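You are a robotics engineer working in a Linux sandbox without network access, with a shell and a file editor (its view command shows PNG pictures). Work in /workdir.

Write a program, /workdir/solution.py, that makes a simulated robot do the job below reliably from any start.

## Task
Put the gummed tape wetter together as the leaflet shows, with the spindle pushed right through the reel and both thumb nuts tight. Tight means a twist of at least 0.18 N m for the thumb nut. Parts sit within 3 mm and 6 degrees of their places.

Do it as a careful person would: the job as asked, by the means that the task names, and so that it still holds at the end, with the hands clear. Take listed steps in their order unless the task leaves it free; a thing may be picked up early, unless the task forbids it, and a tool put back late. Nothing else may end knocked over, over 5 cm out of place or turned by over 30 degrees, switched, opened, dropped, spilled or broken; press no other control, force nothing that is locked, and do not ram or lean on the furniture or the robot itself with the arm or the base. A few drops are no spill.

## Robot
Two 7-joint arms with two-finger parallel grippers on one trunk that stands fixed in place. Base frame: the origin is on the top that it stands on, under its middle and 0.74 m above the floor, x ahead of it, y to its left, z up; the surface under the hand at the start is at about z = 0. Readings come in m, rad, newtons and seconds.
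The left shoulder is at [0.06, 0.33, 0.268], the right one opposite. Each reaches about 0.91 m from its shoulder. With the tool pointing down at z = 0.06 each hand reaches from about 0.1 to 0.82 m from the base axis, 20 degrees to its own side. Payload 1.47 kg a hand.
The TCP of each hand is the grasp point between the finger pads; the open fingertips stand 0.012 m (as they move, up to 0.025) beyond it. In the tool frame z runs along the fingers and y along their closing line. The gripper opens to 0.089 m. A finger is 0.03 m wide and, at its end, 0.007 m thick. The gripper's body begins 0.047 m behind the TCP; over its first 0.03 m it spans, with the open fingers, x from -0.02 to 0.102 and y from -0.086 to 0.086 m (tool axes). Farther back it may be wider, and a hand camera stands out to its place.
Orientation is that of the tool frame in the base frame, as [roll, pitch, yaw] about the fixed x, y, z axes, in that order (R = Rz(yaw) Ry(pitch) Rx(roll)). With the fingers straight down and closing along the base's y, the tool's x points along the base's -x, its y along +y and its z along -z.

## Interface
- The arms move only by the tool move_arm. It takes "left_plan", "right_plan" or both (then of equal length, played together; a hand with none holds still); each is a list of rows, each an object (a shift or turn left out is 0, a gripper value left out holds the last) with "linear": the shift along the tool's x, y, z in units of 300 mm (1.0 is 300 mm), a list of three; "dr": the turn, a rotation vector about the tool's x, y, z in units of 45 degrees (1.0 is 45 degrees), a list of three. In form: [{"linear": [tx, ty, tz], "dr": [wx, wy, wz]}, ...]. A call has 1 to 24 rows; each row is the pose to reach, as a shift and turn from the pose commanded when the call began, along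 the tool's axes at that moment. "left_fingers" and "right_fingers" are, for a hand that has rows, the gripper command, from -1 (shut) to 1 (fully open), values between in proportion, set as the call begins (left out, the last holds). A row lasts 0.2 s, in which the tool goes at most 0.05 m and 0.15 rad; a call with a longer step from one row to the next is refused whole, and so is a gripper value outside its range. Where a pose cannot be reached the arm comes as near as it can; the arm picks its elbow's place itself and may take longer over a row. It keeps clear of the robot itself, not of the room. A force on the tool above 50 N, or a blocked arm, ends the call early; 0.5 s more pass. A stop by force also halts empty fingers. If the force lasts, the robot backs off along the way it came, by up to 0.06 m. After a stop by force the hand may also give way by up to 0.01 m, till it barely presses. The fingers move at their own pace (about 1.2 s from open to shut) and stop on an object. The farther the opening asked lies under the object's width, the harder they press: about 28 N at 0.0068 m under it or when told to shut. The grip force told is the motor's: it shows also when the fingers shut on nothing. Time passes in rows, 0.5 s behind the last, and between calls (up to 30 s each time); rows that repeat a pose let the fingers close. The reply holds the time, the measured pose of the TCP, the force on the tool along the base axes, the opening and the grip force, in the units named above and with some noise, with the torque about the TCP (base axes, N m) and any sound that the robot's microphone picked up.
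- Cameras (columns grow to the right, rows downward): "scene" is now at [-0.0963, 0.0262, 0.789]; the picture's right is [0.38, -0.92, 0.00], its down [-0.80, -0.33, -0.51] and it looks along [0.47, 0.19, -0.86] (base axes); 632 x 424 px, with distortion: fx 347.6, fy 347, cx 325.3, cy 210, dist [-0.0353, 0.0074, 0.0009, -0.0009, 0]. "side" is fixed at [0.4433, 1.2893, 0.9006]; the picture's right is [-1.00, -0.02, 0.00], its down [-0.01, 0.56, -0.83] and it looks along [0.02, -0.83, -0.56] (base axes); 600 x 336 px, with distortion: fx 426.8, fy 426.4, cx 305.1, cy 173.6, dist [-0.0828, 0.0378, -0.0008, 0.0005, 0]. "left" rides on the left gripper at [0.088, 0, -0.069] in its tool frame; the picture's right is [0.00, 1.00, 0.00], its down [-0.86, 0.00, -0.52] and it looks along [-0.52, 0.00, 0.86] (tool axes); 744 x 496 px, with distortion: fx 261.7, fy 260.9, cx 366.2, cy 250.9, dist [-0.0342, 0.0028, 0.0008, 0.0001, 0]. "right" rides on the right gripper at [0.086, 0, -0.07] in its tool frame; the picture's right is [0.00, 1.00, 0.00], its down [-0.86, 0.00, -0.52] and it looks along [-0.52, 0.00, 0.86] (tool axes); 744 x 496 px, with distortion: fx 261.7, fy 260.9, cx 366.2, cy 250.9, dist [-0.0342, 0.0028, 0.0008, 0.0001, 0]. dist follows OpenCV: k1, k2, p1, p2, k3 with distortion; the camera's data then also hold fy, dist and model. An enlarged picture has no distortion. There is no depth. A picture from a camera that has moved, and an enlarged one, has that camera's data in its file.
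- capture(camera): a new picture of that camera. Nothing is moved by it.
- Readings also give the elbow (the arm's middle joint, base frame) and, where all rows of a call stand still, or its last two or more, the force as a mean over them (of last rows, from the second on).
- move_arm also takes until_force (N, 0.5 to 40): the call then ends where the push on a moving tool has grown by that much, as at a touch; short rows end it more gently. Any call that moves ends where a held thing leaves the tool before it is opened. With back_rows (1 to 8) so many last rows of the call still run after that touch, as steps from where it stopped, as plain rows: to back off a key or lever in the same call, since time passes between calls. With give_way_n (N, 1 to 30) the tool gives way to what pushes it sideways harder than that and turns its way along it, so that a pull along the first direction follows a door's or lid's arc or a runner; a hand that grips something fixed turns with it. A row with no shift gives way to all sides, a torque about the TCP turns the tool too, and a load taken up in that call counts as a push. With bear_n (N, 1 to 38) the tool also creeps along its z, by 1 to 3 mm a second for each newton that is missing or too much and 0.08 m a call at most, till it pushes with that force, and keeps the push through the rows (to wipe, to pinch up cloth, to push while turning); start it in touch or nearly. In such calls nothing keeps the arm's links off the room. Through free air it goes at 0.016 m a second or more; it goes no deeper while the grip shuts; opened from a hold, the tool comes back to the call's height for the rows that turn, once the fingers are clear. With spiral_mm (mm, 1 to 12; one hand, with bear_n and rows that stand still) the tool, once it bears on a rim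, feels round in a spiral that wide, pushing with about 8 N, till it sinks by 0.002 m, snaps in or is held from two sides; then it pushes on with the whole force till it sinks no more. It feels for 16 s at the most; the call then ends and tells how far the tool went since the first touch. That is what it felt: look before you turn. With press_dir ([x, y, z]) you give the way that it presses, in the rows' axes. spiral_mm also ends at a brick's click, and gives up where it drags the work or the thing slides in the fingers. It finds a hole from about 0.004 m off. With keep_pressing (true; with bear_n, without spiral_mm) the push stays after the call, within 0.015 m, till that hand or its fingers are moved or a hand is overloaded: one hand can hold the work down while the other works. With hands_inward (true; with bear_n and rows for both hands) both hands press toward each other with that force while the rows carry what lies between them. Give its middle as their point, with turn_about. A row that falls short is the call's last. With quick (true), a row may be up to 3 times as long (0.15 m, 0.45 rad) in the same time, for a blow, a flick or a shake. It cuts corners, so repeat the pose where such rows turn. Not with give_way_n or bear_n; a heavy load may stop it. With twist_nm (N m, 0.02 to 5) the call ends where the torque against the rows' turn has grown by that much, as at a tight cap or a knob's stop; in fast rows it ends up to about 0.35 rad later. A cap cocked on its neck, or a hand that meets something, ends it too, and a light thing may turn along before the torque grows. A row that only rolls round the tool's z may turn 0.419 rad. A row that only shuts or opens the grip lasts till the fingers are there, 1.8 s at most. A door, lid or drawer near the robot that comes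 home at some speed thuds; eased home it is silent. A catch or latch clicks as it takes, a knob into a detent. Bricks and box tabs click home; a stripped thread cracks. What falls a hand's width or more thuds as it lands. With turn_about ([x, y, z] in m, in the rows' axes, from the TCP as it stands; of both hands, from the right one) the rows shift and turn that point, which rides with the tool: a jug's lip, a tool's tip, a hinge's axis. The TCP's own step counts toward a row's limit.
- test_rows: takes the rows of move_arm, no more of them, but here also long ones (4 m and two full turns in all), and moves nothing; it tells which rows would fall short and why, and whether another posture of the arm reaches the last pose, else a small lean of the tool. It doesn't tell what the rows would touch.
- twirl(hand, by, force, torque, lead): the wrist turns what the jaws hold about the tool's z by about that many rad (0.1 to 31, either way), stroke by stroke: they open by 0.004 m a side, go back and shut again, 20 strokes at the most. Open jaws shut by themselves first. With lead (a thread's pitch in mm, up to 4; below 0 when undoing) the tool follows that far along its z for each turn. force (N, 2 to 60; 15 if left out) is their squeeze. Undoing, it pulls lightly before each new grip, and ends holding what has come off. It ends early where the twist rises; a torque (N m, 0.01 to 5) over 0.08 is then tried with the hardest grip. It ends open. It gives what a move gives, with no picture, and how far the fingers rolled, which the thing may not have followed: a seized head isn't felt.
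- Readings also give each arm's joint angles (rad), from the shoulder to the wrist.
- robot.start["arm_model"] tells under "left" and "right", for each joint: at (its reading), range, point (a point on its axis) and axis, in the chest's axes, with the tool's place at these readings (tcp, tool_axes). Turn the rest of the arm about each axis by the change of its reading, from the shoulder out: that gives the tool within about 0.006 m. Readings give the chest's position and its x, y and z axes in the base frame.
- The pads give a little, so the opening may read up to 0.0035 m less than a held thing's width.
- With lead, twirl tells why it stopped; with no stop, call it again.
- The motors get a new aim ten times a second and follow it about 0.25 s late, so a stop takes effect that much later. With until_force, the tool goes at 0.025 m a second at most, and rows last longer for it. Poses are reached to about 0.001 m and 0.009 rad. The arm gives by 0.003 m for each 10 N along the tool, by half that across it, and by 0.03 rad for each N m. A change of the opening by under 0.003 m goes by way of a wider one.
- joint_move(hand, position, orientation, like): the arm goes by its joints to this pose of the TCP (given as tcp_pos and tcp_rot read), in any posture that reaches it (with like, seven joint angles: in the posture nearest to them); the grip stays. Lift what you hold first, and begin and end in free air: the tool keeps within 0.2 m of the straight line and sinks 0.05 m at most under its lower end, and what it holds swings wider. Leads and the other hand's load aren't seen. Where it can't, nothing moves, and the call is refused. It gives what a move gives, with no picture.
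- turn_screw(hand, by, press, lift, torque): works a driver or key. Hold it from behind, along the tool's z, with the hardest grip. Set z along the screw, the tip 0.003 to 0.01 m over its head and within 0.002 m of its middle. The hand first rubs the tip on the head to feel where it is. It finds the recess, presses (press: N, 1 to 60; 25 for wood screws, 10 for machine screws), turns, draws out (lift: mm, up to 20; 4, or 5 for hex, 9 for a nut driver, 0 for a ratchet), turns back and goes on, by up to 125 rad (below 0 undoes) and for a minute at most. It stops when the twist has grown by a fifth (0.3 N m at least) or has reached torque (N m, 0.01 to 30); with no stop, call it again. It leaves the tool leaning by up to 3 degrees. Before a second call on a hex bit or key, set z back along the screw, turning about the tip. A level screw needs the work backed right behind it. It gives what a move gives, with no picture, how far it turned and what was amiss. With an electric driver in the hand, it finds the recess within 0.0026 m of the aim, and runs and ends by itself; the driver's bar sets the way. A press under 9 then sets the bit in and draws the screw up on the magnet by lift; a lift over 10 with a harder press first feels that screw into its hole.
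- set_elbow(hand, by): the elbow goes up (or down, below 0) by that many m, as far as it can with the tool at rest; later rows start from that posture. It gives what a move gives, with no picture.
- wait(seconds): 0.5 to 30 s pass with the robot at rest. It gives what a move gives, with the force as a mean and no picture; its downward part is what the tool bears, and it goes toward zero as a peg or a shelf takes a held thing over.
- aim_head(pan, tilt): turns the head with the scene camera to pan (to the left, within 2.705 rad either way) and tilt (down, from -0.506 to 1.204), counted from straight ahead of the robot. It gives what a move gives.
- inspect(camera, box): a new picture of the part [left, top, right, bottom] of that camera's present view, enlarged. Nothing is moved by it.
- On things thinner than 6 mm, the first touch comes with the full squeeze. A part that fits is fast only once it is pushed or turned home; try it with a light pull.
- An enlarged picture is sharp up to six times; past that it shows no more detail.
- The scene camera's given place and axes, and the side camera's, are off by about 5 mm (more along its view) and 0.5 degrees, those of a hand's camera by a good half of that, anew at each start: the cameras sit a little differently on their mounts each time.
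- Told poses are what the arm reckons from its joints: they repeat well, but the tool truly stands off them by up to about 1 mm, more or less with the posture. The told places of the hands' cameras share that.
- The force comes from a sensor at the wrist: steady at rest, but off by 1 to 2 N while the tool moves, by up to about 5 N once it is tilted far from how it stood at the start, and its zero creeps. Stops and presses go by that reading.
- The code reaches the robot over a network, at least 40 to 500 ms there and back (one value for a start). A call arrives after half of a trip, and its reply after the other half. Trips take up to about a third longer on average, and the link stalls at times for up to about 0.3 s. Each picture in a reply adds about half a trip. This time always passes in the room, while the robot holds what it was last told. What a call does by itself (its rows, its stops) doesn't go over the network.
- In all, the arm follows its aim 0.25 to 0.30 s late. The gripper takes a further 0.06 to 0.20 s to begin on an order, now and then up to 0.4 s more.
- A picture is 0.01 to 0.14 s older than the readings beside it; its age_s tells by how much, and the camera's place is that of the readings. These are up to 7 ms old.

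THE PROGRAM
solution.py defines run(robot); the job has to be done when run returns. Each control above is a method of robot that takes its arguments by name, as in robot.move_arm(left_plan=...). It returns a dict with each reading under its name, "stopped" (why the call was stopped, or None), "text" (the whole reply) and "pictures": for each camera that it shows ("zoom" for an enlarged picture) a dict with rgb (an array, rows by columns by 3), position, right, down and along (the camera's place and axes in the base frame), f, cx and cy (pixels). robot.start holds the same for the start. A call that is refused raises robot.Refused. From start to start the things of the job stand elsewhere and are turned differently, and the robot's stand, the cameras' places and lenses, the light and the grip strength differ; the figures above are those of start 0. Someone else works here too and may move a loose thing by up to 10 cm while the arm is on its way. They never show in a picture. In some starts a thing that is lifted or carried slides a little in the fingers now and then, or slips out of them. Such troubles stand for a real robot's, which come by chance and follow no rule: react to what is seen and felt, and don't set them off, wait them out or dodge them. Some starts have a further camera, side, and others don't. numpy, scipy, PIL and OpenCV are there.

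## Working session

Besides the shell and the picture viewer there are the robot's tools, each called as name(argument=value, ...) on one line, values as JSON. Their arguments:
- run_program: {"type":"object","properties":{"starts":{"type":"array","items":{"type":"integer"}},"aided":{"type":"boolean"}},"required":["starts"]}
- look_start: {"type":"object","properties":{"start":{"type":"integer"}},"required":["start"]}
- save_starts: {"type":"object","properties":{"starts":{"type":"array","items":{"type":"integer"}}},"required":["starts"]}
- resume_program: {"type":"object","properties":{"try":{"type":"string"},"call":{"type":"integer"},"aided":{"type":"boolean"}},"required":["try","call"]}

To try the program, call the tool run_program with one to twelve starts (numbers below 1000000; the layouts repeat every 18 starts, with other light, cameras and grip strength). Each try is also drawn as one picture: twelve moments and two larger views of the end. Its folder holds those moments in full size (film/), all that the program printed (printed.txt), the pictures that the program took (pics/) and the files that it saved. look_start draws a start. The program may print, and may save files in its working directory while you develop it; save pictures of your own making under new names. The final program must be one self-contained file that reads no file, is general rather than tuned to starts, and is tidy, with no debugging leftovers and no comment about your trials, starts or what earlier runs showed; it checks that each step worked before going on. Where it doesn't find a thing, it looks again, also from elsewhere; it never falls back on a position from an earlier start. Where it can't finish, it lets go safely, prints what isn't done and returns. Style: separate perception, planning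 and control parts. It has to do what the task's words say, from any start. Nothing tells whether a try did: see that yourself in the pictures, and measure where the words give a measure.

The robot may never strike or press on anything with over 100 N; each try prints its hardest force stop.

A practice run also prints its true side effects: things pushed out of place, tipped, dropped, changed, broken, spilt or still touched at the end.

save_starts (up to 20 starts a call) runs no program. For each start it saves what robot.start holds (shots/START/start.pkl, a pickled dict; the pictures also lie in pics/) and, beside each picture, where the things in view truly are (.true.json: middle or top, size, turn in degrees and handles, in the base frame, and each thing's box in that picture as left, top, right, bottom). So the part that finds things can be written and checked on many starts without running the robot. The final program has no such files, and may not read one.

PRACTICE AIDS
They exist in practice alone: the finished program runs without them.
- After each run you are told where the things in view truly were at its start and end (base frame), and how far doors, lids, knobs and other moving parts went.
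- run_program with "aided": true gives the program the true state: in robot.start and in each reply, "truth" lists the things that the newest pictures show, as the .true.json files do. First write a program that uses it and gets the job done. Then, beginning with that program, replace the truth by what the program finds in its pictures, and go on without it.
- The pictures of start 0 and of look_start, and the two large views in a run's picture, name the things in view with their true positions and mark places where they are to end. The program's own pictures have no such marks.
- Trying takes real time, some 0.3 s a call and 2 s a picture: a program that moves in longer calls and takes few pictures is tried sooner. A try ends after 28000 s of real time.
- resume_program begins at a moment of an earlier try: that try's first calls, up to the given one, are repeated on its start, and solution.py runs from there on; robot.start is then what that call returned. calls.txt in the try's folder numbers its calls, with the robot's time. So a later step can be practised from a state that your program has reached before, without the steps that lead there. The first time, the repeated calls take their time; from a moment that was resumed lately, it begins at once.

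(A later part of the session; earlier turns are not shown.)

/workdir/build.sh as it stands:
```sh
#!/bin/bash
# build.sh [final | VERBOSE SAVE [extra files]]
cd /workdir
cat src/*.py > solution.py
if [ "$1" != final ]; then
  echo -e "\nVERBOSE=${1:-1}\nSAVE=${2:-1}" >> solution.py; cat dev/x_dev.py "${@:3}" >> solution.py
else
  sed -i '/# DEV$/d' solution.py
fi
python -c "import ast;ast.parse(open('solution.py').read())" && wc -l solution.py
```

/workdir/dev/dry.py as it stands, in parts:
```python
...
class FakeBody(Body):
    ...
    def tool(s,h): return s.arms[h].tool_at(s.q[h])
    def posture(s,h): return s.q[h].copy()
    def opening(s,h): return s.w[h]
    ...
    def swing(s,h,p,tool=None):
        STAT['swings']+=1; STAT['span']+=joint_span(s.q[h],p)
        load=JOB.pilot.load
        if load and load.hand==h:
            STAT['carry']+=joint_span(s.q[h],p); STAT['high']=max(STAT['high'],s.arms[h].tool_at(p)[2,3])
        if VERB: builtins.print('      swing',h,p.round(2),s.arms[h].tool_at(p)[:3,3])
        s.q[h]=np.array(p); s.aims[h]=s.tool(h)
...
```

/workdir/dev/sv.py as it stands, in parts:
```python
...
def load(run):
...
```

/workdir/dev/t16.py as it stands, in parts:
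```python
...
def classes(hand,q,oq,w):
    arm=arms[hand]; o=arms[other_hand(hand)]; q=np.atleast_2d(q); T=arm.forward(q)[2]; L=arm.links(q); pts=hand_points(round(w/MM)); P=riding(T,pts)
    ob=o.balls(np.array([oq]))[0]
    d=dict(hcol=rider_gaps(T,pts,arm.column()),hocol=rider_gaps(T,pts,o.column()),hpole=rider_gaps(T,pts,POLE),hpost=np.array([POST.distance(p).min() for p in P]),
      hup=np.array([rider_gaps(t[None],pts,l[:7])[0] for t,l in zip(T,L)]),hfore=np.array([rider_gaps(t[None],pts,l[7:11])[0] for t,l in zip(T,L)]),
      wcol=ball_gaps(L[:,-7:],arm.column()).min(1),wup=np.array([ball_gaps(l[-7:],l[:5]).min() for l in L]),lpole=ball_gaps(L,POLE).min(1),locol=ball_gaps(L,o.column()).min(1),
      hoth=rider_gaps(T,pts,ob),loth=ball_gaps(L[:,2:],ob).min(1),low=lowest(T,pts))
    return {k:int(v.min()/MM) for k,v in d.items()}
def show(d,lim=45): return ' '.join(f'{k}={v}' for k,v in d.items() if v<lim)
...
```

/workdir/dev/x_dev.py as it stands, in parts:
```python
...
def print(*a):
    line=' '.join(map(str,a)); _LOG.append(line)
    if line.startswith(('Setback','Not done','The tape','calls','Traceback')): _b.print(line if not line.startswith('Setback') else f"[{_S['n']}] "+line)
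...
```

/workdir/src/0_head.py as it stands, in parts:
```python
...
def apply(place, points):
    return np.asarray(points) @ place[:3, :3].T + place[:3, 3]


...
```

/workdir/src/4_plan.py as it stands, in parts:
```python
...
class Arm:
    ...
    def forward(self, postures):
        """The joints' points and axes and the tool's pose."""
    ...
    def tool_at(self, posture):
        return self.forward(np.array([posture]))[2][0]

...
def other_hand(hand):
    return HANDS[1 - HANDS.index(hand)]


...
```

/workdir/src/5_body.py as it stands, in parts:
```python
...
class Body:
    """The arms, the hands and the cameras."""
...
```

```bash
cd /workdir; ls runs/022_start60 | head -30; ls runs/022_start60/film | head; cat dev/t16.py; cat dev/dry.py; cat dev/lib.py; cat dev/replay.py; cat dev/e_exp.py
```

```text
calls.txt
film
film.png
fit001.jpg
fit002.jpg
fit003.jpg
fit004.jpg
fit005.jpg
fit006.jpg
fit007.jpg
fit008.jpg
fit009.jpg
fit010.jpg
fit011.jpg
fit012.jpg
fit013.jpg
fit014.jpg
fit015.jpg
fit016.jpg
fit017.jpg
fit018.jpg
fit019.jpg
fit020.jpg
fit021.jpg
fit022.jpg
fit023.jpg
fit024.jpg
fit025.jpg
fit026.jpg
fit027.jpg
00_0s.png
01_9s.png
02_46s.png
03_83s.png
04_137s.png
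05_199s.png
06_282s.png
07_365s.png
08_459s.png
09_598s.png
from truth import *
room=room_of(6); arms=room.arms
def classes(hand,q,oq,w):
    arm=arms[hand]; o=arms[other_hand(hand)]; q=np.atleast_2d(q); T=arm.forward(q)[2]; L=arm.links(q); pts=hand_points(round(w/MM)); P=riding(T,pts)
    ob=o.balls(np.array([oq]))[0]
    d=dict(hcol=rider_gaps(T,pts,arm.column()),hocol=rider_gaps(T,pts,o.column()),hpole=rider_gaps(T,pts,POLE),hpost=np.array([POST.distance(p).min() for p in P]),
      hup=np.array([rider_gaps(t[None],pts,l[:7])[0] for t,l in zip(T,L)]),hfore=np.array([rider_gaps(t[None],pts,l[7:11])[0] for t,l in zip(T,L)]),
      wcol=ball_gaps(L[:,-7:],arm.column()).min(1),wup=np.array([ball_gaps(l[-7:],l[:5]).min() for l in L]),lpole=ball_gaps(L,POLE).min(1),locol=ball_gaps(L,o.column()).min(1),
      hoth=rider_gaps(T,pts,ob),loth=ball_gaps(L[:,2:],ob).min(1),low=lowest(T,pts))
    return {k:int(v.min()/MM) for k,v in d.items()}
def show(d,lim=45): return ' '.join(f'{k}={v}' for k,v in d.items() if v<lim)
if __name__=='__main__':
  for run in sys.argv[1:]:
    for l in open(run+'/log.txt'):
        if l.startswith('  JM'):
            d=eval(l[4:]); h=d['hand']; q0,q1=np.array(d[h]),np.array(d['to']); oq=d[other_hand(h)]
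            print('REF',h,q0.round(2),'->',q1.round(2),arms[h].tool_at(q1)[:3,3]); print('    start',show(classes(h,q0,oq,d['w'])),'| path',show(classes(h,np.linspace(q0,q1,30),oq,d['w'])),'| end',show(classes(h,q1,oq,d['w'])))
    for l in open(run+'/jm.txt'):
        d=eval(l); h=d['hand']; s=show(classes(h,d['got'],d[other_hand(h)],d['w']),28); dev=abs(np.array(d['got'])-d['to']).max()
        if s or dev>.1: print('ok',h,np.round(d['got'],2),s,f'dev {dev:.2f}' if dev>.1 else '')
"""kinematic dry run of the whole job with true places: python dry.py layouts..."""
from truth import *
import builtins, traceback
BENCHES=pickle.load(open('/workdir/dev/benches.pkl','rb'))
def bench_of(i):
    if i in BENCHES: return BENCHES[i]
    L=room_of(i).find(LEAFLET)[0].place
    j=min(BENCHES,key=lambda j: abs(yaw_of(room_of(j).find(LEAFLET)[0].place)-yaw_of(L))+apart(room_of(j).find(LEAFLET)[0].place,L))
    return BENCHES[j]
class R:
    class Refused(Exception): pass
STAT={}
import lib
G=lib.__dict__
def prints(*a):
    if str(a[0]).startswith(('Setback','Not done','The tape')) or VERB: builtins.print('   ',*a)
G['print']=prints
class FakeBody(Body):
    def __init__(s,robot):
        s.q={h:np.array(robot.start[h+'_joint angles']) for h in HANDS}; s.w={h:.0888 for h in HANDS}
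        s.arms={h:Arm(robot.start['arm_model'][h],pose(robot.start['chest position'])) for h in HANDS}
        s.aims={h:s.tool(h) for h in HANDS}; s.mounts={h:np.eye(4) for h in HANDS}; s.wide={}; s.start=robot.start; s.readings={'stopped':None}
        s.T0={h:s.tool(h) for h in HANDS}
    def tool(s,h): return s.arms[h].tool_at(s.q[h])
    def posture(s,h): return s.q[h].copy()
    def opening(s,h): return s.w[h]
    def force(s,h): return np.zeros(3)
    def call(s,*a,**k): return None
    def swing(s,h,p,tool=None):
        STAT['swings']+=1; STAT['span']+=joint_span(s.q[h],p)
        load=JOB.pilot.load
        if load and load.hand==h:
            STAT['carry']+=joint_span(s.q[h],p); STAT['high']=max(STAT['high'],s.arms[h].tool_at(p)[2,3])
        if VERB: builtins.print('      swing',h,p.round(2),s.arms[h].tool_at(p)[:3,3])
        s.q[h]=np.array(p); s.aims[h]=s.tool(h)
    def glide(s,h,*legs,**o):
        goal=legs[-1][0]; stop=None
        who=sys._getframe(1).f_code.co_name
        if 'until_force' in o and who=="push_home": goal=shifted(goal,.005*unit(s.tool(h)[:3,3]-goal[:3,3])); stop='force'
        if 'until_force' in o and who=='set_down': goal=shifted(goal,.02*Z); stop='force'
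        q,ok=s.arms[h].solve(goal[None],[s.q[h]],2)
        if not ok[0]: builtins.print('    glide out of reach',who)
        s.q[h]=q[0]; s.aims[h]=goal; return stop
    def settle(s,h,goal,across): return s.glide(h,(goal,.01))
    def fingers(s,h,o): s.w[h]=o if o>0 else s.w[h]-PICK_PLAY
    def picture(s,h):
        d=dict(s.start['pictures'][h]); c=s.tool(h)@inv(s.T0[h])@camera_pose(d)
        d.update(position=c[:3,3],right=c[:3,0],down=c[:3,1],along=c[:3,2]); STAT['pics']+=1
        return s.hand_picture(h,d)
    def head_picture(s,*a): return s.picture('left')
G['Body']=FakeBody
G['Colours']=lambda p:p
def take_stock(s,pictures,cells,kinds=STOCK):
    for t in TRUE:
        if t.kind in kinds and t not in s.room.things: s.room.things.append(t)
Scout.take_stock=take_stock
G['fit_edges']=lambda shape,guess,pics,*a,**k: Fit(guess,.9 if pics else 0,1,np.eye(4))
Scout.sight=lambda *a:None; Scout.sight_load=lambda *a:None; Scout.sight_seat=lambda *a:True
Room.missing=lambda s:[]
def screw(s,hand,nut):
    body=s.body; up=body.tool(hand); STAT.setdefault('strokes',[]).append(np.round(plan_strokes(s.room,hand,body.posture(hand),up,nut,body.balls(other_hand(hand))),1).tolist())
Fitter.screw_down=screw
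_ex=Course.explore
def ex(s,m):
    t=time.time(); r=_ex(s,m); STAT['explore'].append((len(r) if r else 0,round(time.time()-t,1))); return r
Course.explore=ex
_pr=G['plan_route']
def pr(c,thorough):
    r=_pr(c,thorough)
    if r is None and thorough:
        builtins.print('      FAIL',c.hand,'from',c.arm.tool_at(c.ends[0])[:3,3],c.ends[0].round(2),'to',c.arm.tool_at(c.ends[1])[:3,3],c.ends[1].round(2),'gaps',(c.end_gaps/MM).round().tolist(),'other',JOB.body.tool(other_hand(c.hand))[:3,3],JOB.body.q[other_hand(c.hand)].round(2),'w',round(JOB.body.w[c.hand]/MM),flush=True)
        STAT['fails']=STAT.get('fails',0)+1
        if STAT['fails']>int(os.environ.get('FAILS',99)): raise KeyError('enough')
    return r
G['plan_route']=pr
VERB='-v' in sys.argv
for i in [int(a) for a in sys.argv[1:] if a.isdigit()]:
    STAT.clear(); STAT.update(swings=0,span=0,carry=0,high=0,pics=0,explore=[])
    r=R(); r.start=start_of(i); TRUE=room_of(i).things; G['find_bench']=lambda v:bench_of(i)
    t=time.time(); JOB=Job(r)
    try: JOB.run()
    except KeyError: pass
    except Exception: traceback.print_exc()
    builtins.print(i,{k:round(float(v),2) if isinstance(v,float) else v for k,v in STAT.items()},'cpu',round(time.time()-t),flush=True)
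import resource;builtins.print(resource.getrusage(0).ru_maxrss//1024,'MB')
"""dev: load the sources as one module namespace, plus drawing helpers"""
import glob,json,os,sys,pickle,time
_here=os.path.dirname(os.path.abspath(__file__))
exec(compile(''.join(open(f).read() for f in sorted(glob.glob(_here+'/../src/*.py'))),'all_src','exec'))
def rawpic(path):
    path=path[:-4] if path.endswith('.png') else path
    c=json.load(open(path+'.json')); c['rgb']=cv2.imread(path+'.png')[:,:,::-1].copy(); return c
def draw(pic,items,others=(),gamma=.75):
    im=(255*(pic.rgb[:,:,::-1]/255.)**gamma).astype(np.uint8).copy()
    for (shape,place),col in zip(items,[(0,255,0),(255,0,255),(0,255,255),(255,255,0)]*9):
        P,_=visible_edges(shape,place,pic,others,max(.7e-3,4*norm(place[:3,3]-pic.eye)/pic.focal[0]))
        for u in pic.project(apply(place,P))[0]: cv2.circle(im,(int(u[0]*16),int(u[1]*16)),14,col,-1,cv2.LINE_AA,4)
    return im
def sheet(ims,path,cols=3,w=620):
    h=int(w*2/3); ims=[cv2.resize(i,(w,h),interpolation=cv2.INTER_AREA) for i in ims]
    cols=min(cols,len(ims))
    while len(ims)%cols: ims.append(ims[0]*0)
    cv2.imwrite(path,np.vstack([np.hstack(ims[i:i+cols]) for i in range(0,len(ims),cols)]))
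"""replay the survey's stock taking from a run's pictures: python replay.py run_dir"""
from truth import *
import resource
def pics_of(run,upto):
    s=start_of(0); arms=room_of(0).arms; out=[]
    for f in sorted(glob.glob(run+'/pics/*.json')):
        n,cam=os.path.basename(f)[:-5].split('_')
        if cam in HANDS and 0<int(n)<=upto:
            d=rawpic(f[:-5]); c=camera_pose(d)
            T0=pose(s[cam+'_tcp_pos'],Rotation.from_euler('xyz',s[cam+'_tcp_rot']).as_rotvec())
            tool=c@inv(camera_pose(s['pictures'][cam]))@T0
            out.append(Picture(d,cam,fixed_balls(arms),tool,.089))
    return out
if __name__=='__main__':
    run=sys.argv[1]; n=int(run.split('start')[-1])%18
    pics=pics_of(run,int(sys.argv[2])); print(len(pics))
    room=Room(room_of(0).arms); B=pickle.load(open('benches.pkl','rb')); room.set_bench(*B[n])
    class P: pass
    p=P(); p.body=None; p.room=room; p.load=None
    t=time.time(); Scout(p).take_stock(pics,room.spots)
    print([(t.kind.name,(t.place[:3,3]/MM).round().astype(int).tolist()) for t in room.things])
    print(round(time.time()-t),'s', resource.getrusage(0).ru_maxrss//1024,'MB')

def run(robot):
    import builtins
    P=builtins.print
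    body=Body(robot); h='left'; q0=body.posture(h); P(q0, body.tool(h)[:3,3], body.opening(h))
    q1=np.array([0.72,-0.69,0.,2.68,-0.38,1.24,2.18])
    def t(q,tag):
        a=body.posture(h)
        try: body.swing(h,q); P('ok ',tag,body.posture(h).round(2),body.tool(h)[:3,3].round(3)); return True
        except Setback: P('REF',tag); return False
    if t(q1,'direct'): t(q0,'back')
    for s in (0.9,0.75,0.5):
        if t(q0+(q1-q0)*s,s): 
            t(q1,'rest'); t(q0,'back')or (t((q0+q1)/2,'half') and t(q0,'back')); break
    for w in (2.18,1.0,0):
        q=q0.copy(); q[6]=w
        if t(q,('wrist',w)): t(q0,'back'); break
```

View /workdir/start0/pics/000_side.png

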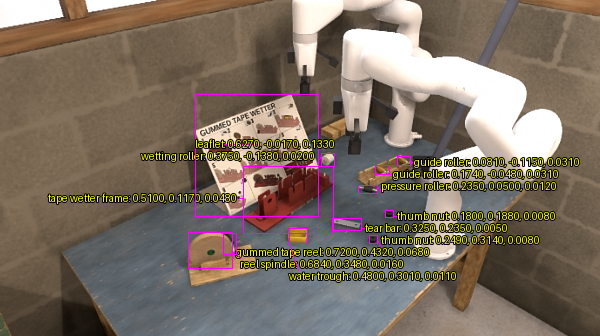

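```bash
cd /workdir; grep -h "REFUSED" runs/02[1-4]*/log.txt | cut -c1-260 | sed 's/\[[0-9]*\]//' | sort | uniq -c | sort -rn | head; for r in runs/021* runs/022*; do echo $r $(grep -c REFUSED $r/log.txt 2>/dev/null); done; cd dev; python t16.py ../runs/022_start60 2>&1 | grep -A1 REF | cut -c1-230 | head -40
```

```text
     19    joint_move REFUSED it found no way there; nothing moved
runs/021_start45
runs/021_start46
runs/021_start47 0
runs/021_start48 4
runs/021_start49
runs/021_start50 0
runs/021_start51 0
runs/021_start52
runs/021_start53 0
runs/021_start55 2
runs/021_start57 0
runs/021_start60 7
runs/022_start60 6
REF left [ 0.88 -0.47  0.13  2.49  0.3   1.42 -2.5 ] -> [ 0.72 -0.69  0.    2.68 -0.38  1.24  2.18] [0.306 0.219 0.22 ]
    start  | path  | end 
REF left [ 0.88 -0.5   0.1   2.29  0.28  1.65 -2.45] -> [ 0.66 -0.61  0.    2.41 -0.37  1.4   2.07] [0.341 0.215 0.3  ]
    start  | path  | end 
REF left [ 0.88 -0.5   0.1   2.29  0.28  1.65 -2.45] -> [ 0.44 -0.85  0.    2.74 -0.    1.25  1.57] [0.278 0.229 0.22 ]
    start  | path  | end 
REF left [ 0.39 -0.36  0.04  2.42  0.02  1.08  2.34] -> [-0.48 -1.32  0.69  3.07  0.7   1.18 -0.72] [0.282 0.324 0.145]
    start  | path wcol=18 wup=3 | end wcol=18 wup=3
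REF left [ 0.39 -0.36  0.04  2.42  0.02  1.08  2.34] -> [-0.48 -1.32  0.69  3.07  0.7   1.18 -0.72] [0.282 0.324 0.145]
    start  | path wcol=18 wup=3 | end wcol=18 wup=3
REF left [-0.5  -1.35  0.72  3.01  0.74  1.26 -0.96] -> [-0.54 -1.44  1.38  3.04  1.4   1.11 -0.1 ] [0.323 0.274 0.088]
    start wcol=32 wup=13 | path wcol=17 wup=-41 lpole=12 | end wcol=17 wup=-41 lpole=12
```

```bash
cd /workdir; cat dev/truth.py; grep -E "^Setback|^==" runs/022_start60/log.txt | cut -c1-150; python - <<'E'
import pickle
s=pickle.load(open('/workdir/shots/0/start.pkl','rb'))
print(s['arm_model']['left'])
E
```

```text
from lib import *
np.set_printoptions(precision=3,suppress=True,linewidth=170)
NAMES={'tape wetter frame':FRAME,'leaflet':LEAFLET,'gummed tape reel':REEL,'reel spindle':SPINDLE,'water trough':TROUGH,'wetting roller':WETTING,'pressure roller':PRESSURE,'guide roller':GUIDE,'tear bar':BAR,'thumb nut':NUT,'reel holder':HOLDER,'roller rack':RACK,'taped trimmings bundle':BUNDLE}
def layout(i):
    th={}
    for f in sorted(glob.glob(f'/workdir/shots/{i}/pics/*.true.json')):
        for t in json.load(open(f))['things']: th[(t['name'],tuple(t['centre']))]=t
    return list(th.values())
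def truth_place(t):
    k=NAMES.get(t['name']); c=list(t['centre'])
    if k is None or not k.grips: c[2]=0
    p=pose(c,Z*t['yaw']*DEG)
    if k is SPINDLE and c[2]>0.014: p=p@turned(X,t['tilt']*DEG)
    return p
def start_of(i): return pickle.load(open(f'/workdir/shots/{i}/start.pkl','rb'))
def room_of(i):
    s=start_of(i); room=Room({h:Arm(s['arm_model'][h],pose(s['chest position'])) for h in HANDS})
    for t in layout(i):
        if t['name'] in NAMES: room.things.append(Thing(NAMES[t['name']],truth_place(t)))
    L=room.find(LEAFLET)[0].place; room.walls=np.array([[*L[:2,1],L[:2,1]@L[:2,3]+.12]])
    if not room.find(HOLDER): room.things.append(Thing(HOLDER,room.find(REEL)[0].place@pose((.025,0,-.068))))
    g=grid(np.arange(0,.8,.02),np.arange(-.6,.6,.02),[0]); l=apply(inv(L),g)
    room.spots=g[(l[:,1]<0)&(l[:,1]>-.5)&(abs(l[:,0])<.45)]
    return room
== reel right 9.6 
== spindle left 39.5 relay
Setback: the spindle cannot be set down there.
Setback: the spindle cannot be fitted as it is held.
Setback: joint_move was refused: it found no way there; nothing moved.
Setback: joint_move was refused: it found no way there; nothing moved.
Setback: joint_move was refused: it found no way there; nothing moved.
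Setback: joint_move was refused: it found no way there; nothing moved.
Setback: joint_move was refused: it found no way there; nothing moved.
Setback: the spindle has to be found again.
== spindle right 36.9 
== trough left 33.6 relay
== trough right 19.6 
== wetting roller right 20.6 
== pressure roller right 17.1 
== guide roller right 18.4 
== guide roller right 18.7 
== tear bar right 21.0 
== thumb nut right 12.0 
== thumb nut right 14.1 
{'at': [1.03515, -0.90705, -0.56008, 2.21762, -0.43755, 1.73189, -2.54888], 'range': [[-3.05433, 3.05433], [-2.02458, 2.05949], [-3.05433, 3.05433], [-0.05236, 3.15905], [-3.05433, 3.05433], [-1.65806, 3.10669], [-3.05433, 3.05433]], 'point': [[0.06, 0.33, 0.0], [0.06, 0.33, 0.0], [-0.0578, 0.5285, 0.1805], [-0.0198, 0.5191, 0.2156], [0.2697, 0.3643, 0.3401], [0.2697, 0.3643, 0.3401], [0.3329, 0.3219, 0.2431]], 'axis': [[0.0, 0.0, -1.0], [0.8599, 0.5104, 0.0], [0.4021, -0.6774, -0.616], [0.5615, 0.7139, -0.4185], [-0.8194, 0.55, -0.1613], [0.5574, 0.8303, -0.0003], [-0.0006, 0.0007, 1.0]], 'slides': [False, False, False, False, False, False, False], 'tcp': [0.333, 0.3218, 0.0933], 'tool_axes': [[-1.0, -0.0016, -0.0006], [-0.0016, 1.0, -0.0007], [0.0006, -0.0007, -1.0]]}
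```

```bash
cd /workdir; cat runs/024_start60/printed.txt | cut -c1-200; cd dev; cat > t17.py <<'E'
from t16 import *
arm=arms['left']
for w in (-2.5,-1.5,-.5,0,.25,.5,.75,1,1.5,2.18):
    q=np.array([[0.88,-0.47,0.13,2.49,0.3,1.41,w]]); T=arm.forward(q)[2][0]
    print(w,T[:3,3],apply(T,[.1,0,-.08]),show(classes('left',q,[0.461, 0.124, 0.216, 1.482, -0.026, 1.539, -2.466],.018),90))
for run in sorted(glob.glob('../runs/02[12]_*')):
    if not os.path.exists(run+'/log.txt'): continue
    for l in open(run+'/log.txt'):
        if l.startswith('  JM'):
            d=eval(l[4:]); h=d['hand']; q0,q1=np.array(d[h]),np.array(d['to']); oq=d[other_hand(h)]
            print(run[-7:],'REF',h,q0.round(2),'->',q1.round(2),arms[h].tool_at(q0)[:3,3],arms[h].tool_at(q1)[:3,3],d['w'],'other',arms[other_hand(h)].tool_at(np.array(oq))[:3,3],show(classes(h,np.linspace(q0,q1,30),oq,d['w']),70))
E
python t17.py | cut -c1-330
```

```text
[ 0.883 -0.471  0.126  2.492  0.305  1.414 -2.508] [0.146 0.074 0.22 ] 0.0183
REF direct
REF 0.9
REF 0.75
REF 0.5
REF ('wrist', 2.18)
REF ('wrist', 1.0)
ok  ('wrist', 0) [ 0.9  -0.47  0.12  2.49  0.3   1.41  0.01] [0.146 0.073 0.22 ]
ok  back [ 0.91 -0.47  0.11  2.49  0.3   1.41 -2.5 ] [0.146 0.073 0.22 ]
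-2.5 [0.148 0.073 0.22 ] [0.085 0.089 0.331] hcol=84 hpole=66 hpost=79 hup=65 hfore=70
-1.5 [0.148 0.073 0.22 ] [ 0.105 -0.003  0.314] hpole=61 hpost=79 hup=88 hfore=87
-0.5 [0.148 0.073 0.22 ] [ 0.19  -0.032  0.279] hpole=69 hpost=79
0 [0.148 0.073 0.22 ] [ 0.233 -0.011  0.266] hpole=80 hpost=80 hoth=89
0.25 [0.148 0.073 0.22 ] [0.249 0.007 0.262] hpole=85 hpost=80 hoth=87
0.5 [0.148 0.073 0.22 ] [0.261 0.029 0.259] hpole=89 hpost=79 hoth=87
0.75 [0.148 0.073 0.22 ] [0.268 0.053 0.259] hpost=78 hoth=88
1 [0.148 0.073 0.22 ] [0.269 0.078 0.262] hpost=80
1.5 [0.148 0.073 0.22 ] [0.254 0.124 0.272] hpost=80 hup=83 hfore=87
2.18 [0.148 0.073 0.22 ] [0.204 0.162 0.294] hcol=78 hpole=87 hpost=79 hup=67 hfore=74
start60 REF left [ 0.88 -0.47  0.13  2.49  0.3   1.42 -2.5 ] -> [ 0.72 -0.69  0.    2.68 -0.38  1.24  2.18] [0.146 0.074 0.22 ] [0.306 0.219 0.22 ] 0.0183 other [ 0.197 -0.207  0.364] hpole=60 hup=65 hfore=69
start60 REF left [ 0.88 -0.5   0.1   2.29  0.28  1.65 -2.45] -> [ 0.66 -0.61  0.    2.41 -0.37  1.4   2.07] [0.146 0.074 0.3  ] [0.341 0.215 0.3  ] 0.0183 other [ 0.197 -0.207  0.364] hfore=61 hoth=62
start60 REF left [ 0.88 -0.5   0.1   2.29  0.28  1.65 -2.45] -> [ 0.44 -0.85  0.    2.74 -0.    1.25  1.57] [0.146 0.074 0.3  ] [0.278 0.229 0.22 ] 0.0183 other [ 0.197 -0.207  0.364] hcol=61 hup=61 hfore=61 hoth=67
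start60 REF left [ 0.39 -0.36  0.04  2.42  0.02  1.08  2.34] -> [-0.48 -1.32  0.69  3.07  0.7   1.18 -0.72] [0.386 0.178 0.22 ] [0.282 0.324 0.145] 0.0183 other [ 0.304 -0.152  0.294] hcol=60 hup=54 wcol=18 wup=3 lpole=68
start60 REF left [ 0.39 -0.36  0.04  2.42  0.02  1.08  2.34] -> [-0.48 -1.32  0.69  3.07  0.7   1.18 -0.72] [0.386 0.178 0.22 ] [0.282 0.324 0.145] 0.0183 other [ 0.304 -0.152  0.294] hcol=60 hup=54 wcol=18 wup=3 lpole=68
start60 REF left [-0.5  -1.35  0.72  3.01  0.74  1.26 -0.96] -> [-0.54 -1.44  1.38  3.04  1.4   1.11 -0.1 ] [0.284 0.301 0.158] [0.323 0.274 0.088] 0.0183 other [ 0.304 -0.152  0.294] hcol=60 hup=50 wcol=17 wup=-41 lpole=12 low=58
```

```bash
cd /workdir/dev; cat > t18.py <<'E'
from t16 import *
def tips(h,q0,q1):
    T=arms[h].forward(np.linspace(q0,q1,41))[2]
    up=T[:,2,:3]      # base z in tool frame
    a=np.degrees(np.arccos(np.clip(up@up[0],-1,1))); b=np.degrees(np.arccos(np.clip(up@up[-1],-1,1)))
    z=T[:,:3,2]; tz=np.degrees(np.arccos(np.clip(-z[:,2],-1,1)))
    return dict(peak=a.max(),end=a[-1],peakb=b.max(),tilt0=tz[0],tilt1=tz[-1],tiltmax=tz.max(),dw=abs(q1-q0)[6])
f=lambda d:' '.join(f'{k}={v:.1f}' for k,v in d.items())
q0=np.array([0.883,-0.471,0.126,2.492,0.305,1.414,-2.508]); q1=np.array([0.72,-0.69,0.,2.68,-0.38,1.24,2.18])
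for s in (1,.9,.75,.5): print('REF',s,f(tips('left',q0,q0+(q1-q0)*s)))
for w in (2.18,1,0): print(w,f(tips('left',q0,np.r_[q0[:6],w])))
rows=[]
for run in sorted(glob.glob('../runs/02[12]_*')):
    if not os.path.exists(run+'/log.txt'): continue
    for l in open(run+'/log.txt'):
        if l.startswith('  JM'):
            d=eval(l[4:]); h=d['hand']; print('REF',d['w'],f(tips(h,np.array(d[h]),np.array(d['to']))))
    if os.path.exists(run+'/jm.txt'):
      for l in open(run+'/jm.txt'):
        d=eval(l); h=d['hand']; t=tips(h,np.array(d[h]),np.array(d['got'])); rows.append((t['peak'],d['w'],t,run))
for p,w,t,run in sorted(rows,key=lambda r:-r[0])[:25]: print('ok',run[-7:],w,f(t))
E
python t18.py; grep -B3 -A1 REFUSED ../runs/021_start48/log.txt ../runs/021_start55/log.txt| cut -c1-220 | head -50
```

```text
REF 1 peak=33.2 end=6.0 peakb=32.6 tilt0=21.4 tilt1=20.9 tiltmax=21.4 dw=4.7
REF 0.9 peak=33.2 end=6.1 peakb=30.1 tilt0=21.4 tilt1=18.2 tiltmax=21.4 dw=4.2
REF 0.75 peak=33.2 end=20.7 peakb=28.5 tilt0=21.4 tilt1=14.7 tiltmax=21.4 dw=3.5
REF 0.5 peak=33.2 end=33.0 peakb=33.0 tilt0=21.4 tilt1=11.7 tiltmax=21.4 dw=2.3
2.18 peak=42.9 end=30.3 peakb=42.9 tilt0=21.4 tilt1=21.4 tiltmax=21.4 dw=4.7
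1 peak=42.9 end=42.1 peakb=42.9 tilt0=21.4 tilt1=21.4 tiltmax=21.4 dw=3.5
0 peak=40.7 end=40.7 peakb=40.7 tilt0=21.4 tilt1=21.4 tiltmax=21.4 dw=2.5
REF 0.0183 peak=33.3 end=5.7 peakb=32.7 tilt0=21.5 tilt1=20.9 tiltmax=21.5 dw=4.7
REF 0.0183 peak=32.4 end=5.6 peakb=31.7 tilt0=21.5 tilt1=20.9 tiltmax=21.5 dw=4.5
REF 0.0183 peak=28.4 end=21.5 peakb=21.5 tilt0=21.5 tilt1=0.0 tiltmax=21.5 dw=4.0
REF 0.0183 peak=11.3 end=11.3 peakb=16.2 tilt0=0.1 tilt1=11.4 tiltmax=11.4 dw=3.1
REF 0.0183 peak=11.3 end=11.3 peakb=16.2 tilt0=0.1 tilt1=11.4 tiltmax=11.4 dw=3.1
REF 0.0183 peak=14.2 end=14.2 peakb=14.2 tilt0=10.7 tilt1=20.0 tiltmax=20.0 dw=0.9
ok start60 0.0261 peak=27.1 end=20.8 peakb=20.8 tilt0=20.6 tilt1=0.3 tiltmax=20.6 dw=4.1
ok start60 0.0183 peak=21.4 end=21.4 peakb=21.4 tilt0=21.5 tilt1=0.1 tiltmax=21.5 dw=0.1
ok start60 0.0397 peak=21.1 end=18.2 peakb=18.2 tilt0=18.5 tilt1=0.4 tiltmax=18.5 dw=2.8
ok start60 0.0328 peak=20.8 end=20.7 peakb=25.5 tilt0=0.4 tilt1=21.1 tiltmax=21.1 dw=3.4
ok start60 0.0539 peak=18.1 end=18.1 peakb=18.1 tilt0=0.2 tilt1=18.3 tiltmax=18.3 dw=0.4
ok start60 0.0328 peak=17.0 end=17.0 peakb=17.0 tilt0=16.9 tilt1=0.1 tiltmax=16.9 dw=1.9
ok start60 0.0249 peak=14.4 end=14.1 peakb=14.1 tilt0=14.0 tilt1=0.1 tiltmax=14.0 dw=1.9
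ok start60 0.0235 peak=13.2 end=13.2 peakb=13.3 tilt0=0.0 tilt1=13.2 tiltmax=13.2 dw=1.8
ok start60 0.0249 peak=12.1 end=12.1 peakb=12.1 tilt0=12.1 tilt1=16.8 tiltmax=16.8 dw=0.8
ok start60 0.0249 peak=12.1 end=12.1 peakb=15.3 tilt0=0.1 tilt1=12.1 tiltmax=12.1 dw=3.5
ok start60 0.0183 peak=11.9 end=11.9 peakb=16.8 tilt0=10.7 tilt1=20.6 tiltmax=20.6 dw=2.9
ok start60 0.0328 peak=11.7 end=11.7 peakb=11.7 tilt0=11.6 tilt1=0.4 tiltmax=11.6 dw=0.1
ok start60 0.0887 peak=11.6 end=0.4 peakb=11.7 tilt0=0.2 tilt1=0.3 tiltmax=11.5 dw=0.2
ok start60 0.0261 peak=11.3 end=11.3 peakb=11.3 tilt0=0.7 tilt1=12.0 tiltmax=12.0 dw=1.0
ok start60 0.0328 peak=11.2 end=11.0 peakb=11.0 tilt0=0.7 tilt1=11.6 tiltmax=11.8 dw=0.2
ok start60 0.0328 peak=10.9 end=0.5 peakb=11.0 tilt0=0.1 tilt1=0.4 tiltmax=11.0 dw=0.9
ok start60 0.0319 peak=10.8 end=10.8 peakb=10.8 tilt0=10.8 tilt1=0.2 tiltmax=10.8 dw=0.1
ok start60 0.0183 peak=10.6 end=10.6 peakb=16.1 tilt0=0.1 tilt1=10.7 tiltmax=10.7 dw=3.3
ok start60 0.0887 peak=7.7 end=0.3 peakb=7.8 tilt0=0.2 tilt1=0.2 tiltmax=7.9 dw=2.4
ok start60 0.0328 peak=7.7 end=0.7 peakb=7.2 tilt0=0.1 tilt1=0.7 tiltmax=7.6 dw=0.1
ok start60 0.0887 peak=6.3 end=2.3 peakb=4.0 tilt0=0.3 tilt1=2.0 tiltmax=6.0 dw=0.6
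ok start60 0.0261 peak=5.8 end=5.8 peakb=5.8 tilt0=6.0 tilt1=0.2 tiltmax=6.0 dw=0.3
ok start60 0.0177 peak=5.7 end=5.7 peakb=5.7 tilt0=0.2 tilt1=5.6 tiltmax=5.6 dw=0.3
ok start60 0.0241 peak=5.1 end=0.6 peakb=4.6 tilt0=12.2 tilt1=11.7 tiltmax=12.2 dw=1.8
ok start60 0.0159 peak=3.3 end=0.3 peakb=3.3 tilt0=0.5 tilt1=0.1 tiltmax=3.3 dw=0.4
../runs/021_start48/log.txt-  [26] t=44.9 joint_move left n=0 p=[0.0456, -0.0066, 0.3917] w=0.0887 F=[0.1, 0.2, -0.5] 
../runs/021_start48/log.txt-  [27] t=46.3 joint_move left n=0 p=[0.0341, -0.0496, 0.3333] w=0.0887 F=[0.1, -0.3, 0.0] 
../runs/021_start48/log.txt-  [28] t=48.1 joint_move left n=0 p=[-0.024, -0.1431, 0.3099] w=0.0887 F=[-0.2, -0.3, 0.4] 
../runs/021_start48/log.txt:  [30] joint_move REFUSED it found no way there; nothing moved
../runs/021_start48/log.txt:  [31] joint_move REFUSED it found no way there; nothing moved
../runs/021_start48/log.txt:  [32] joint_move REFUSED it found no way there; nothing moved
../runs/021_start48/log.txt:  [33] joint_move REFUSED it found no way there; nothing moved
../runs/021_start48/log.txt-  [34] t=51.7 joint_move right n=0 p=[0.3382, -0.2292, 0.4797] w=0.0887 F=[0.1, 0.2, -0.1] 
--
../runs/021_start55/log.txt-  [282] t=524.1 move_arm right n=9 p=[0.048, 0.1114, 0.0266] w=0.0391 F=[0.3, -0.7, 0.0] 
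../runs/021_start55/log.txt-  [283] t=525.7 move_arm right n=1 p=[0.048, 0.1116, 0.0267] w=0.0258 F=[0.6, -0.4, 0.2] 
../runs/021_start55/log.txt-  [284] t=527.6 move_arm right n=6 p=[0.0476, 0.1112, 0.1187] w=0.0258 F=[0.8, -0.4, -0.4] 
../runs/021_start55/log.txt:  [285] joint_move REFUSED it found no way there; nothing moved
../runs/021_start55/log.txt-Setback: joint_move was refused: it found no way there; nothing moved.
../runs/021_start55/log.txt:  [286] joint_move REFUSED it found no way there; nothing moved
../runs/021_start55/log.txt-Setback: joint_move was refused: it found no way there; nothing moved.
```

```bash
cd /workdir; tail -8 runs/024_start60/calls.txt | cut -c1-200; ls runs/024_start60 | head; cat > dev/e_exp.py <<'E'

def run(robot):
    import builtins
    P=builtins.print
    body=Body(robot); h='left'; q0=body.posture(h); P(q0, body.tool(h)[:3,3], body.opening(h))
    q1=np.array([0.72,-0.69,0.,2.68,-0.38,1.24,2.18])
    def t(q,tag):
        t0=body.readings['time']
        try: body.swing(h,q); P('ok ',tag,body.posture(h).round(2),body.tool(h)[:3,3].round(3),round(body.readings['time']-t0,1)); return True
        except Setback: P('REF',tag); return False
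    for n in (3,4,6,10):
        P('steps',n)
        k=0
        for k in range(1,n+1):
            if not t(q0+(q1-q0)*k/n,k): k-=1; break
        for j in range(k-1,-1,-1): t(q0+(q1-q0)*j/n,('back',j))
        if k==n: break
    for w in (0,.5,1,1.5,2.18):
        q=q0.copy(); q[6]=w
        if not t(q,('wrist',w)): break
E
./build.sh 1 1 dev/e_exp.py
```

```text
84 196.3 s move_arm
85 196.4 s inspect
86 199.2 s move_arm
87 200.7 s move_arm
88 202.6 s move_arm
89 205.9 s joint_move
90 210.4 s joint_move
91 214.0 s joint_move
calls.txt
film
film.png
printed.txt
solution.py
2129 solution.py
```

resume_program(try="024_start60", call=89)

```text
start 60: the program ran to its end; ended at 231 s after 11 calls; force stops 0; side effects: wetter spindle is still touched; picture: runs/025_start60/film.png
truly, at the start (base frame, m): tape wetter frame middle [0.346, -0.218, 0.048], turned -37.0 degrees; gummed tape reel middle [0.147, 0.146, 0.068], turned -22.0 degrees; reel spindle middle [0.124, -0.015, 0.013], turned -105.0 degrees; water trough middle [0.157, -0.211, 0.011], turned -2.0 degrees; wetting roller middle [0.244, -0.43, 0.024], turned -77.0 degrees; guide roller middle [0.579, -0.395, 0.031], turned -45.0 degrees; pressure roller middle [0.735, -0.457, 0.012], turned 55.0 degrees; guide roller middle [0.66, -0.476, 0.031], turned -45.0 degrees; tear bar middle [0.204, -0.428, 0.005], turned 41.0 degrees; thumb nut middle [0.351, -0.486, 0.008], turned 153.0 degrees; thumb nut middle [0.48, -0.432, 0.008], turned -122.0 degrees; leaflet middle [0.521, -0.082, 0.133], turned -38.0 degrees; roller rack middle [0.594, -0.41, 0.018], turned -45.0 degrees; reel holder middle [0.171, 0.137, 0.02], turned -22.0 degrees
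truly, at the end (base frame, m): tape wetter frame middle [0.346, -0.218, 0.048], turned -37.0 degrees; gummed tape reel middle [0.258, -0.151, 0.072], turned -37.0 degrees; reel spindle middle [0.142, 0.096, 0.194], turned 163.0 degrees; water trough middle [0.157, -0.211, 0.011], turned -2.0 degrees; wetting roller middle [0.244, -0.43, 0.024], turned -77.0 degrees; guide roller middle [0.579, -0.395, 0.031], turned -45.0 degrees; pressure roller middle [0.735, -0.457, 0.012], turned 55.0 degrees; guide roller middle [0.66, -0.476, 0.031], turned -45.0 degrees; tear bar middle [0.204, -0.428, 0.005], turned 41.0 degrees; thumb nut middle [0.351, -0.486, 0.008], turned 153.0 degrees; thumb nut middle [0.48, -0.432, 0.008], turned -122.0 degrees; reel holder middle [0.171, 0.137, 0.02], turned -22.0 degrees; leaflet middle [0.521, -0.082, 0.133], turned -38.0 degrees
[ 0.883 -0.471  0.126  2.492  0.305  1.414 -2.508] [0.146 0.074 0.22 ] 0.0183
steps 3
ok  1 [ 0.82 -0.55  0.09  2.56  0.08  1.35 -0.95] [0.207 0.12  0.212] 2.7
ok  2 [ 0.74 -0.62  0.07  2.62 -0.14  1.3   0.61] [0.261 0.169 0.213] 2.6
ok  3 [ 0.68 -0.7   0.03  2.68 -0.36  1.23  2.15] [0.305 0.218 0.22 ] 2.6
ok  ('back', 2) [ 0.75 -0.62  0.06  2.62 -0.14  1.3   0.61] [0.26  0.169 0.213] 2.5
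ok  ('back', 1) [ 0.82 -0.55  0.09  2.56  0.08  1.35 -0.95] [0.207 0.12  0.212] 2.7
ok  ('back', 0) [ 0.9  -0.47  0.12  2.49  0.3   1.41 -2.5 ] [0.146 0.074 0.22 ] 2.6
ok  ('wrist', 0) [ 0.9  -0.47  0.11  2.49  0.3   1.41  0.  ] [0.147 0.073 0.22 ] 3.6
ok  ('wrist', 0.5) [ 0.88 -0.47  0.13  2.49  0.31  1.41  0.5 ] [0.146 0.074 0.22 ] 1.5
ok  ('wrist', 1) [ 0.85 -0.47  0.15  2.49  0.32  1.42  0.99] [0.146 0.074 0.22 ] 1.5
ok  ('wrist', 1.5) [ 0.83 -0.48  0.18  2.49  0.33  1.42  1.48] [0.146 0.074 0.22 ] 1.5
ok  ('wrist', 2.18) [ 0.83 -0.48  0.17  2.49  0.32  1.42  2.16] [0.146 0.074 0.22 ] 1.6
```

```bash
cd /workdir; for r in runs/*start31 runs/*start43 runs/021_start50; do echo "--- $r"; grep -hE "Setback|Not done|The tape" $r/printed.txt | cut -c1-160 | head -12; done; grep -n -B4 -A12 "slipped" runs/021_start50/log.txt | cut -c1-250
```

```text
--- runs/014_start31
[134] Setback: the spindle has slipped out of the fingers.
[309] Setback: the tear bar is caught 14 mm before its seat.
The tape wetter is together, and both thumb nuts are tight.
--- runs/015_start31
--- runs/016_start43
[71] Setback: the reel has slipped out of the fingers.
[188] Setback: joint_move was refused: it found no way there; nothing moved.
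[246] Setback: joint_move was refused: it found no way there; nothing moved.
[247] Setback: no clear route for the left arm.
[250] Setback: joint_move was refused: it found no way there; nothing moved.
[251] Setback: no clear route for the left arm.
[254] Setback: joint_move was refused: it found no way there; nothing moved.
[257] Setback: joint_move was refused: it found no way there; nothing moved.
[259] Setback: joint_move was refused: it found no way there; nothing moved.
[259] Setback: no clear route for the left arm.
The tape wetter is together, and both thumb nuts are tight.
--- runs/021_start50
[108] Setback: the spindle is not where it was.
[165] Setback: the trough has slipped out of the fingers.
[227] Setback: the trough was not found.
[291] Setback: the trough was not found.
[353] Setback: the trough was not found.
[416] Setback: the trough was not found.
[481] Setback: the trough was not found.
[543] Setback: the trough was not found.
[602] Setback: the trough was not found.
[659] Setback: the trough was not found.
[724] Setback: the trough was not found.
Not done: trough, wetting roller, pressure roller, guide roller, guide roller, tear bar, thumb nut, thumb nut.
139-  [162] t=362.4 move_arm left n=24 p=[0.4803, 0.1368, 0.0569] w=0.0244 F=[0.5, -0.2, 0.2] ["stopped in row 20 (left hand): the force on the tool changed by as much as was asked; the commanded pose now lies on the row's line, as far along as the t
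140-  [163] t=365.2 wait right n=0 p=[0.2499, -0.1494, 0.4598] w=0.0888 F=[0.8, 0.3, -0.7] 
141-  [164] t=367.1 move_arm left n=1 p=[0.4803, 0.1375, 0.0549] w=0.0636 F=[0.8, 0.4, -1.2] 
142-  [165] t=370.6 move_arm left n=12 p=[0.4795, 0.1379, 0.1485] w=0.0636 F=[0.7, 0.0, -1.1] 
143:Setback: the trough has slipped out of the fingers.
144-  [168] t=377.5 joint_move left n=0 p=[0.5396, 0.3299, 0.2199] w=0.0636 F=[0.9, -0.1, -0.9] 
145-  [170] t=381.2 joint_move right n=0 p=[0.3694, 0.0375, 0.2203] w=0.0888 F=[0.3, 0.3, -0.2] 
146-  stock from 4 pics, 168 cells: gone [] new [] missing ['trough']
147-  [174] t=392.2 joint_move right n=0 p=[0.153, 0.0174, 0.3102] w=0.0888 F=[0.7, 0.3, -0.3] 
148-  [176] t=395.0 joint_move left n=0 p=[0.4942, 0.5329, 0.3105] w=0.0636 F=[0.6, 0.1, -0.9] 
149-  [178] t=397.4 joint_move right n=0 p=[0.018, -0.0942, 0.31] w=0.0888 F=[0.5, 0.2, -0.4] 
150-  [180] t=401.1 joint_move left n=0 p=[0.3691, 0.6973, 0.3102] w=0.0636 F=[0.6, 0.2, -0.8] 
151-  [182] t=405.6 joint_move left n=0 p=[0.4951, 0.1277, 0.3095] w=0.0636 F=[0.5, -0.4, -0.9] 
152-  [184] t=407.9 joint_move right n=0 p=[0.0132, -0.0647, 0.3701] w=0.0888 F=[0.7, 0.4, -0.7] 
153-  [185] t=410.8 joint_move right n=0 p=[0.3294, -0.3306, 0.3699] w=0.0888 F=[0.2, 0.4, -0.4] 
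154-  [186] t=412.2 joint_move right n=0 p=[0.3001, -0.3301, 0.31] w=0.0888 F=[0.5, 0.4, -0.6] 
155-  [188] t=416.5 joint_move left n=0 p=[0.4481, 0.7137, 0.351] w=0.0636 F=[0.6, 0.0, -0.9] 
```

View /workdir/runs/016_start43/film.png

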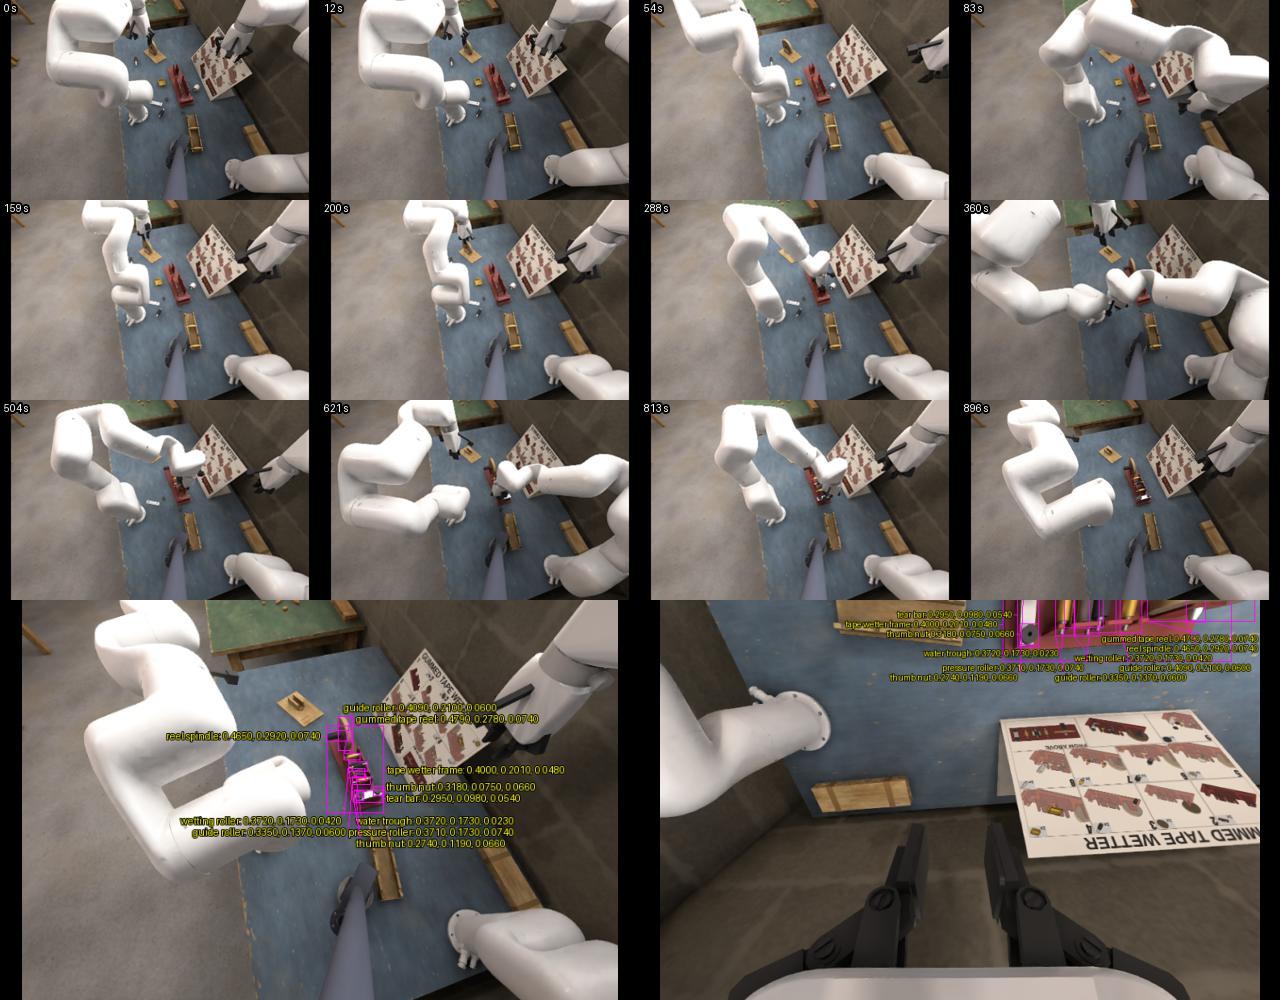

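```bash
cd /workdir; for r in runs/021_start47 runs/021_start53 runs/021_start57 runs/022_start60; do echo $r; grep -hE "twists|strokes" $r/log.txt | cut -c1-200; done; grep -B14 -A3 "\[162\]" runs/021_start50/log.txt | cut -c1-420 | tail -12
```

```text
runs/021_start47
   strokes -0.0 2.4000000000000004
   twists [0.05 0.23 0.23 0.31 0.23 0.18 0.13 0.22 0.24 0.19 0.12 0.24 0.3  0.21 0.14 0.14 0.3  0.25]
   strokes -0.0 2.4000000000000004
   twists [ 0.08 -0.01  0.21  0.26  0.27  0.23  0.14  0.17  0.17  0.27  0.13 -0.    0.33  0.26]
runs/021_start53
   strokes -0.0 2.4000000000000004
   twists [0.21 0.21 0.27 0.31]
   strokes -0.1 2.3000000000000003
   twists [0.15 0.05 0.16 0.31 0.29]
runs/021_start57
   strokes -0.0 2.4000000000000004
   twists [0.26 0.32]
   strokes -0.0 2.4000000000000004
   twists [0.05 0.15 0.32 0.36]
runs/022_start60
   strokes -0.0 2.4000000000000004
   twists [0.3  0.33]
   strokes -0.0 2.4000000000000004
   twists [0.04 0.29 0.26 0.16 0.08 0.14 0.27 0.2  0.08 0.03 0.34 0.23]
  [154] t=351.3 joint_move left n=0 p=[0.4815, 0.1361, 0.1506] w=0.0559 F=[0.7, 0.2, -0.9] 
  [156] fit31 trough sup 0.88 len 0.355 at [0.482 0.136 0.131] d [ 0.2 -0.7  0.4] [ 0.2  0.1 -0.2]
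  [156] fit32 frame sup 0.85 len 5.289 at [ 0.448  0.114 -0.002] d [-0.7  0.4 -0.1] [-0.1 -0.1 -0.2]
  [157] t=354.0 move_arm left n=2 p=[0.4803, 0.1371, 0.1221] w=0.0559 F=[0.4, 0.4, -1.4] 
  [159] fit33 trough sup 0.90 len 0.354 at [0.48  0.137 0.103] d [-0.3  0.1  0.4] [-0.2  0.1 -0.1]
  [159] fit34 frame sup 0.86 len 4.623 at [ 0.448  0.114 -0.001] d [0.  0.3 0.3] [-0. -0. -0.]
  [160] t=356.4 move_arm left n=1 p=[0.4798, 0.1371, 0.1218] w=0.0559 F=[0.6, 0.3, -1.3] 
  [161] t=357.5 move_arm left n=1 p=[0.4808, 0.1376, 0.1219] w=0.0559 F=[0.2, 0.0, -1.1] 
  [162] t=362.4 move_arm left n=24 p=[0.4803, 0.1368, 0.0569] w=0.0244 F=[0.5, -0.2, 0.2] ["stopped in row 20 (left hand): the force on the tool changed by as much as was asked; the commanded pose now lies on the row's line, as far along as the tool got"]
  [163] t=365.2 wait right n=0 p=[0.2499, -0.1494, 0.4598] w=0.0888 F=[0.8, 0.3, -0.7] 
  [164] t=367.1 move_arm left n=1 p=[0.4803, 0.1375, 0.0549] w=0.0636 F=[0.8, 0.4, -1.2] 
  [165] t=370.6 move_arm left n=12 p=[0.4795, 0.1379, 0.1485] w=0.0636 F=[0.7, 0.0, -1.1] 
```

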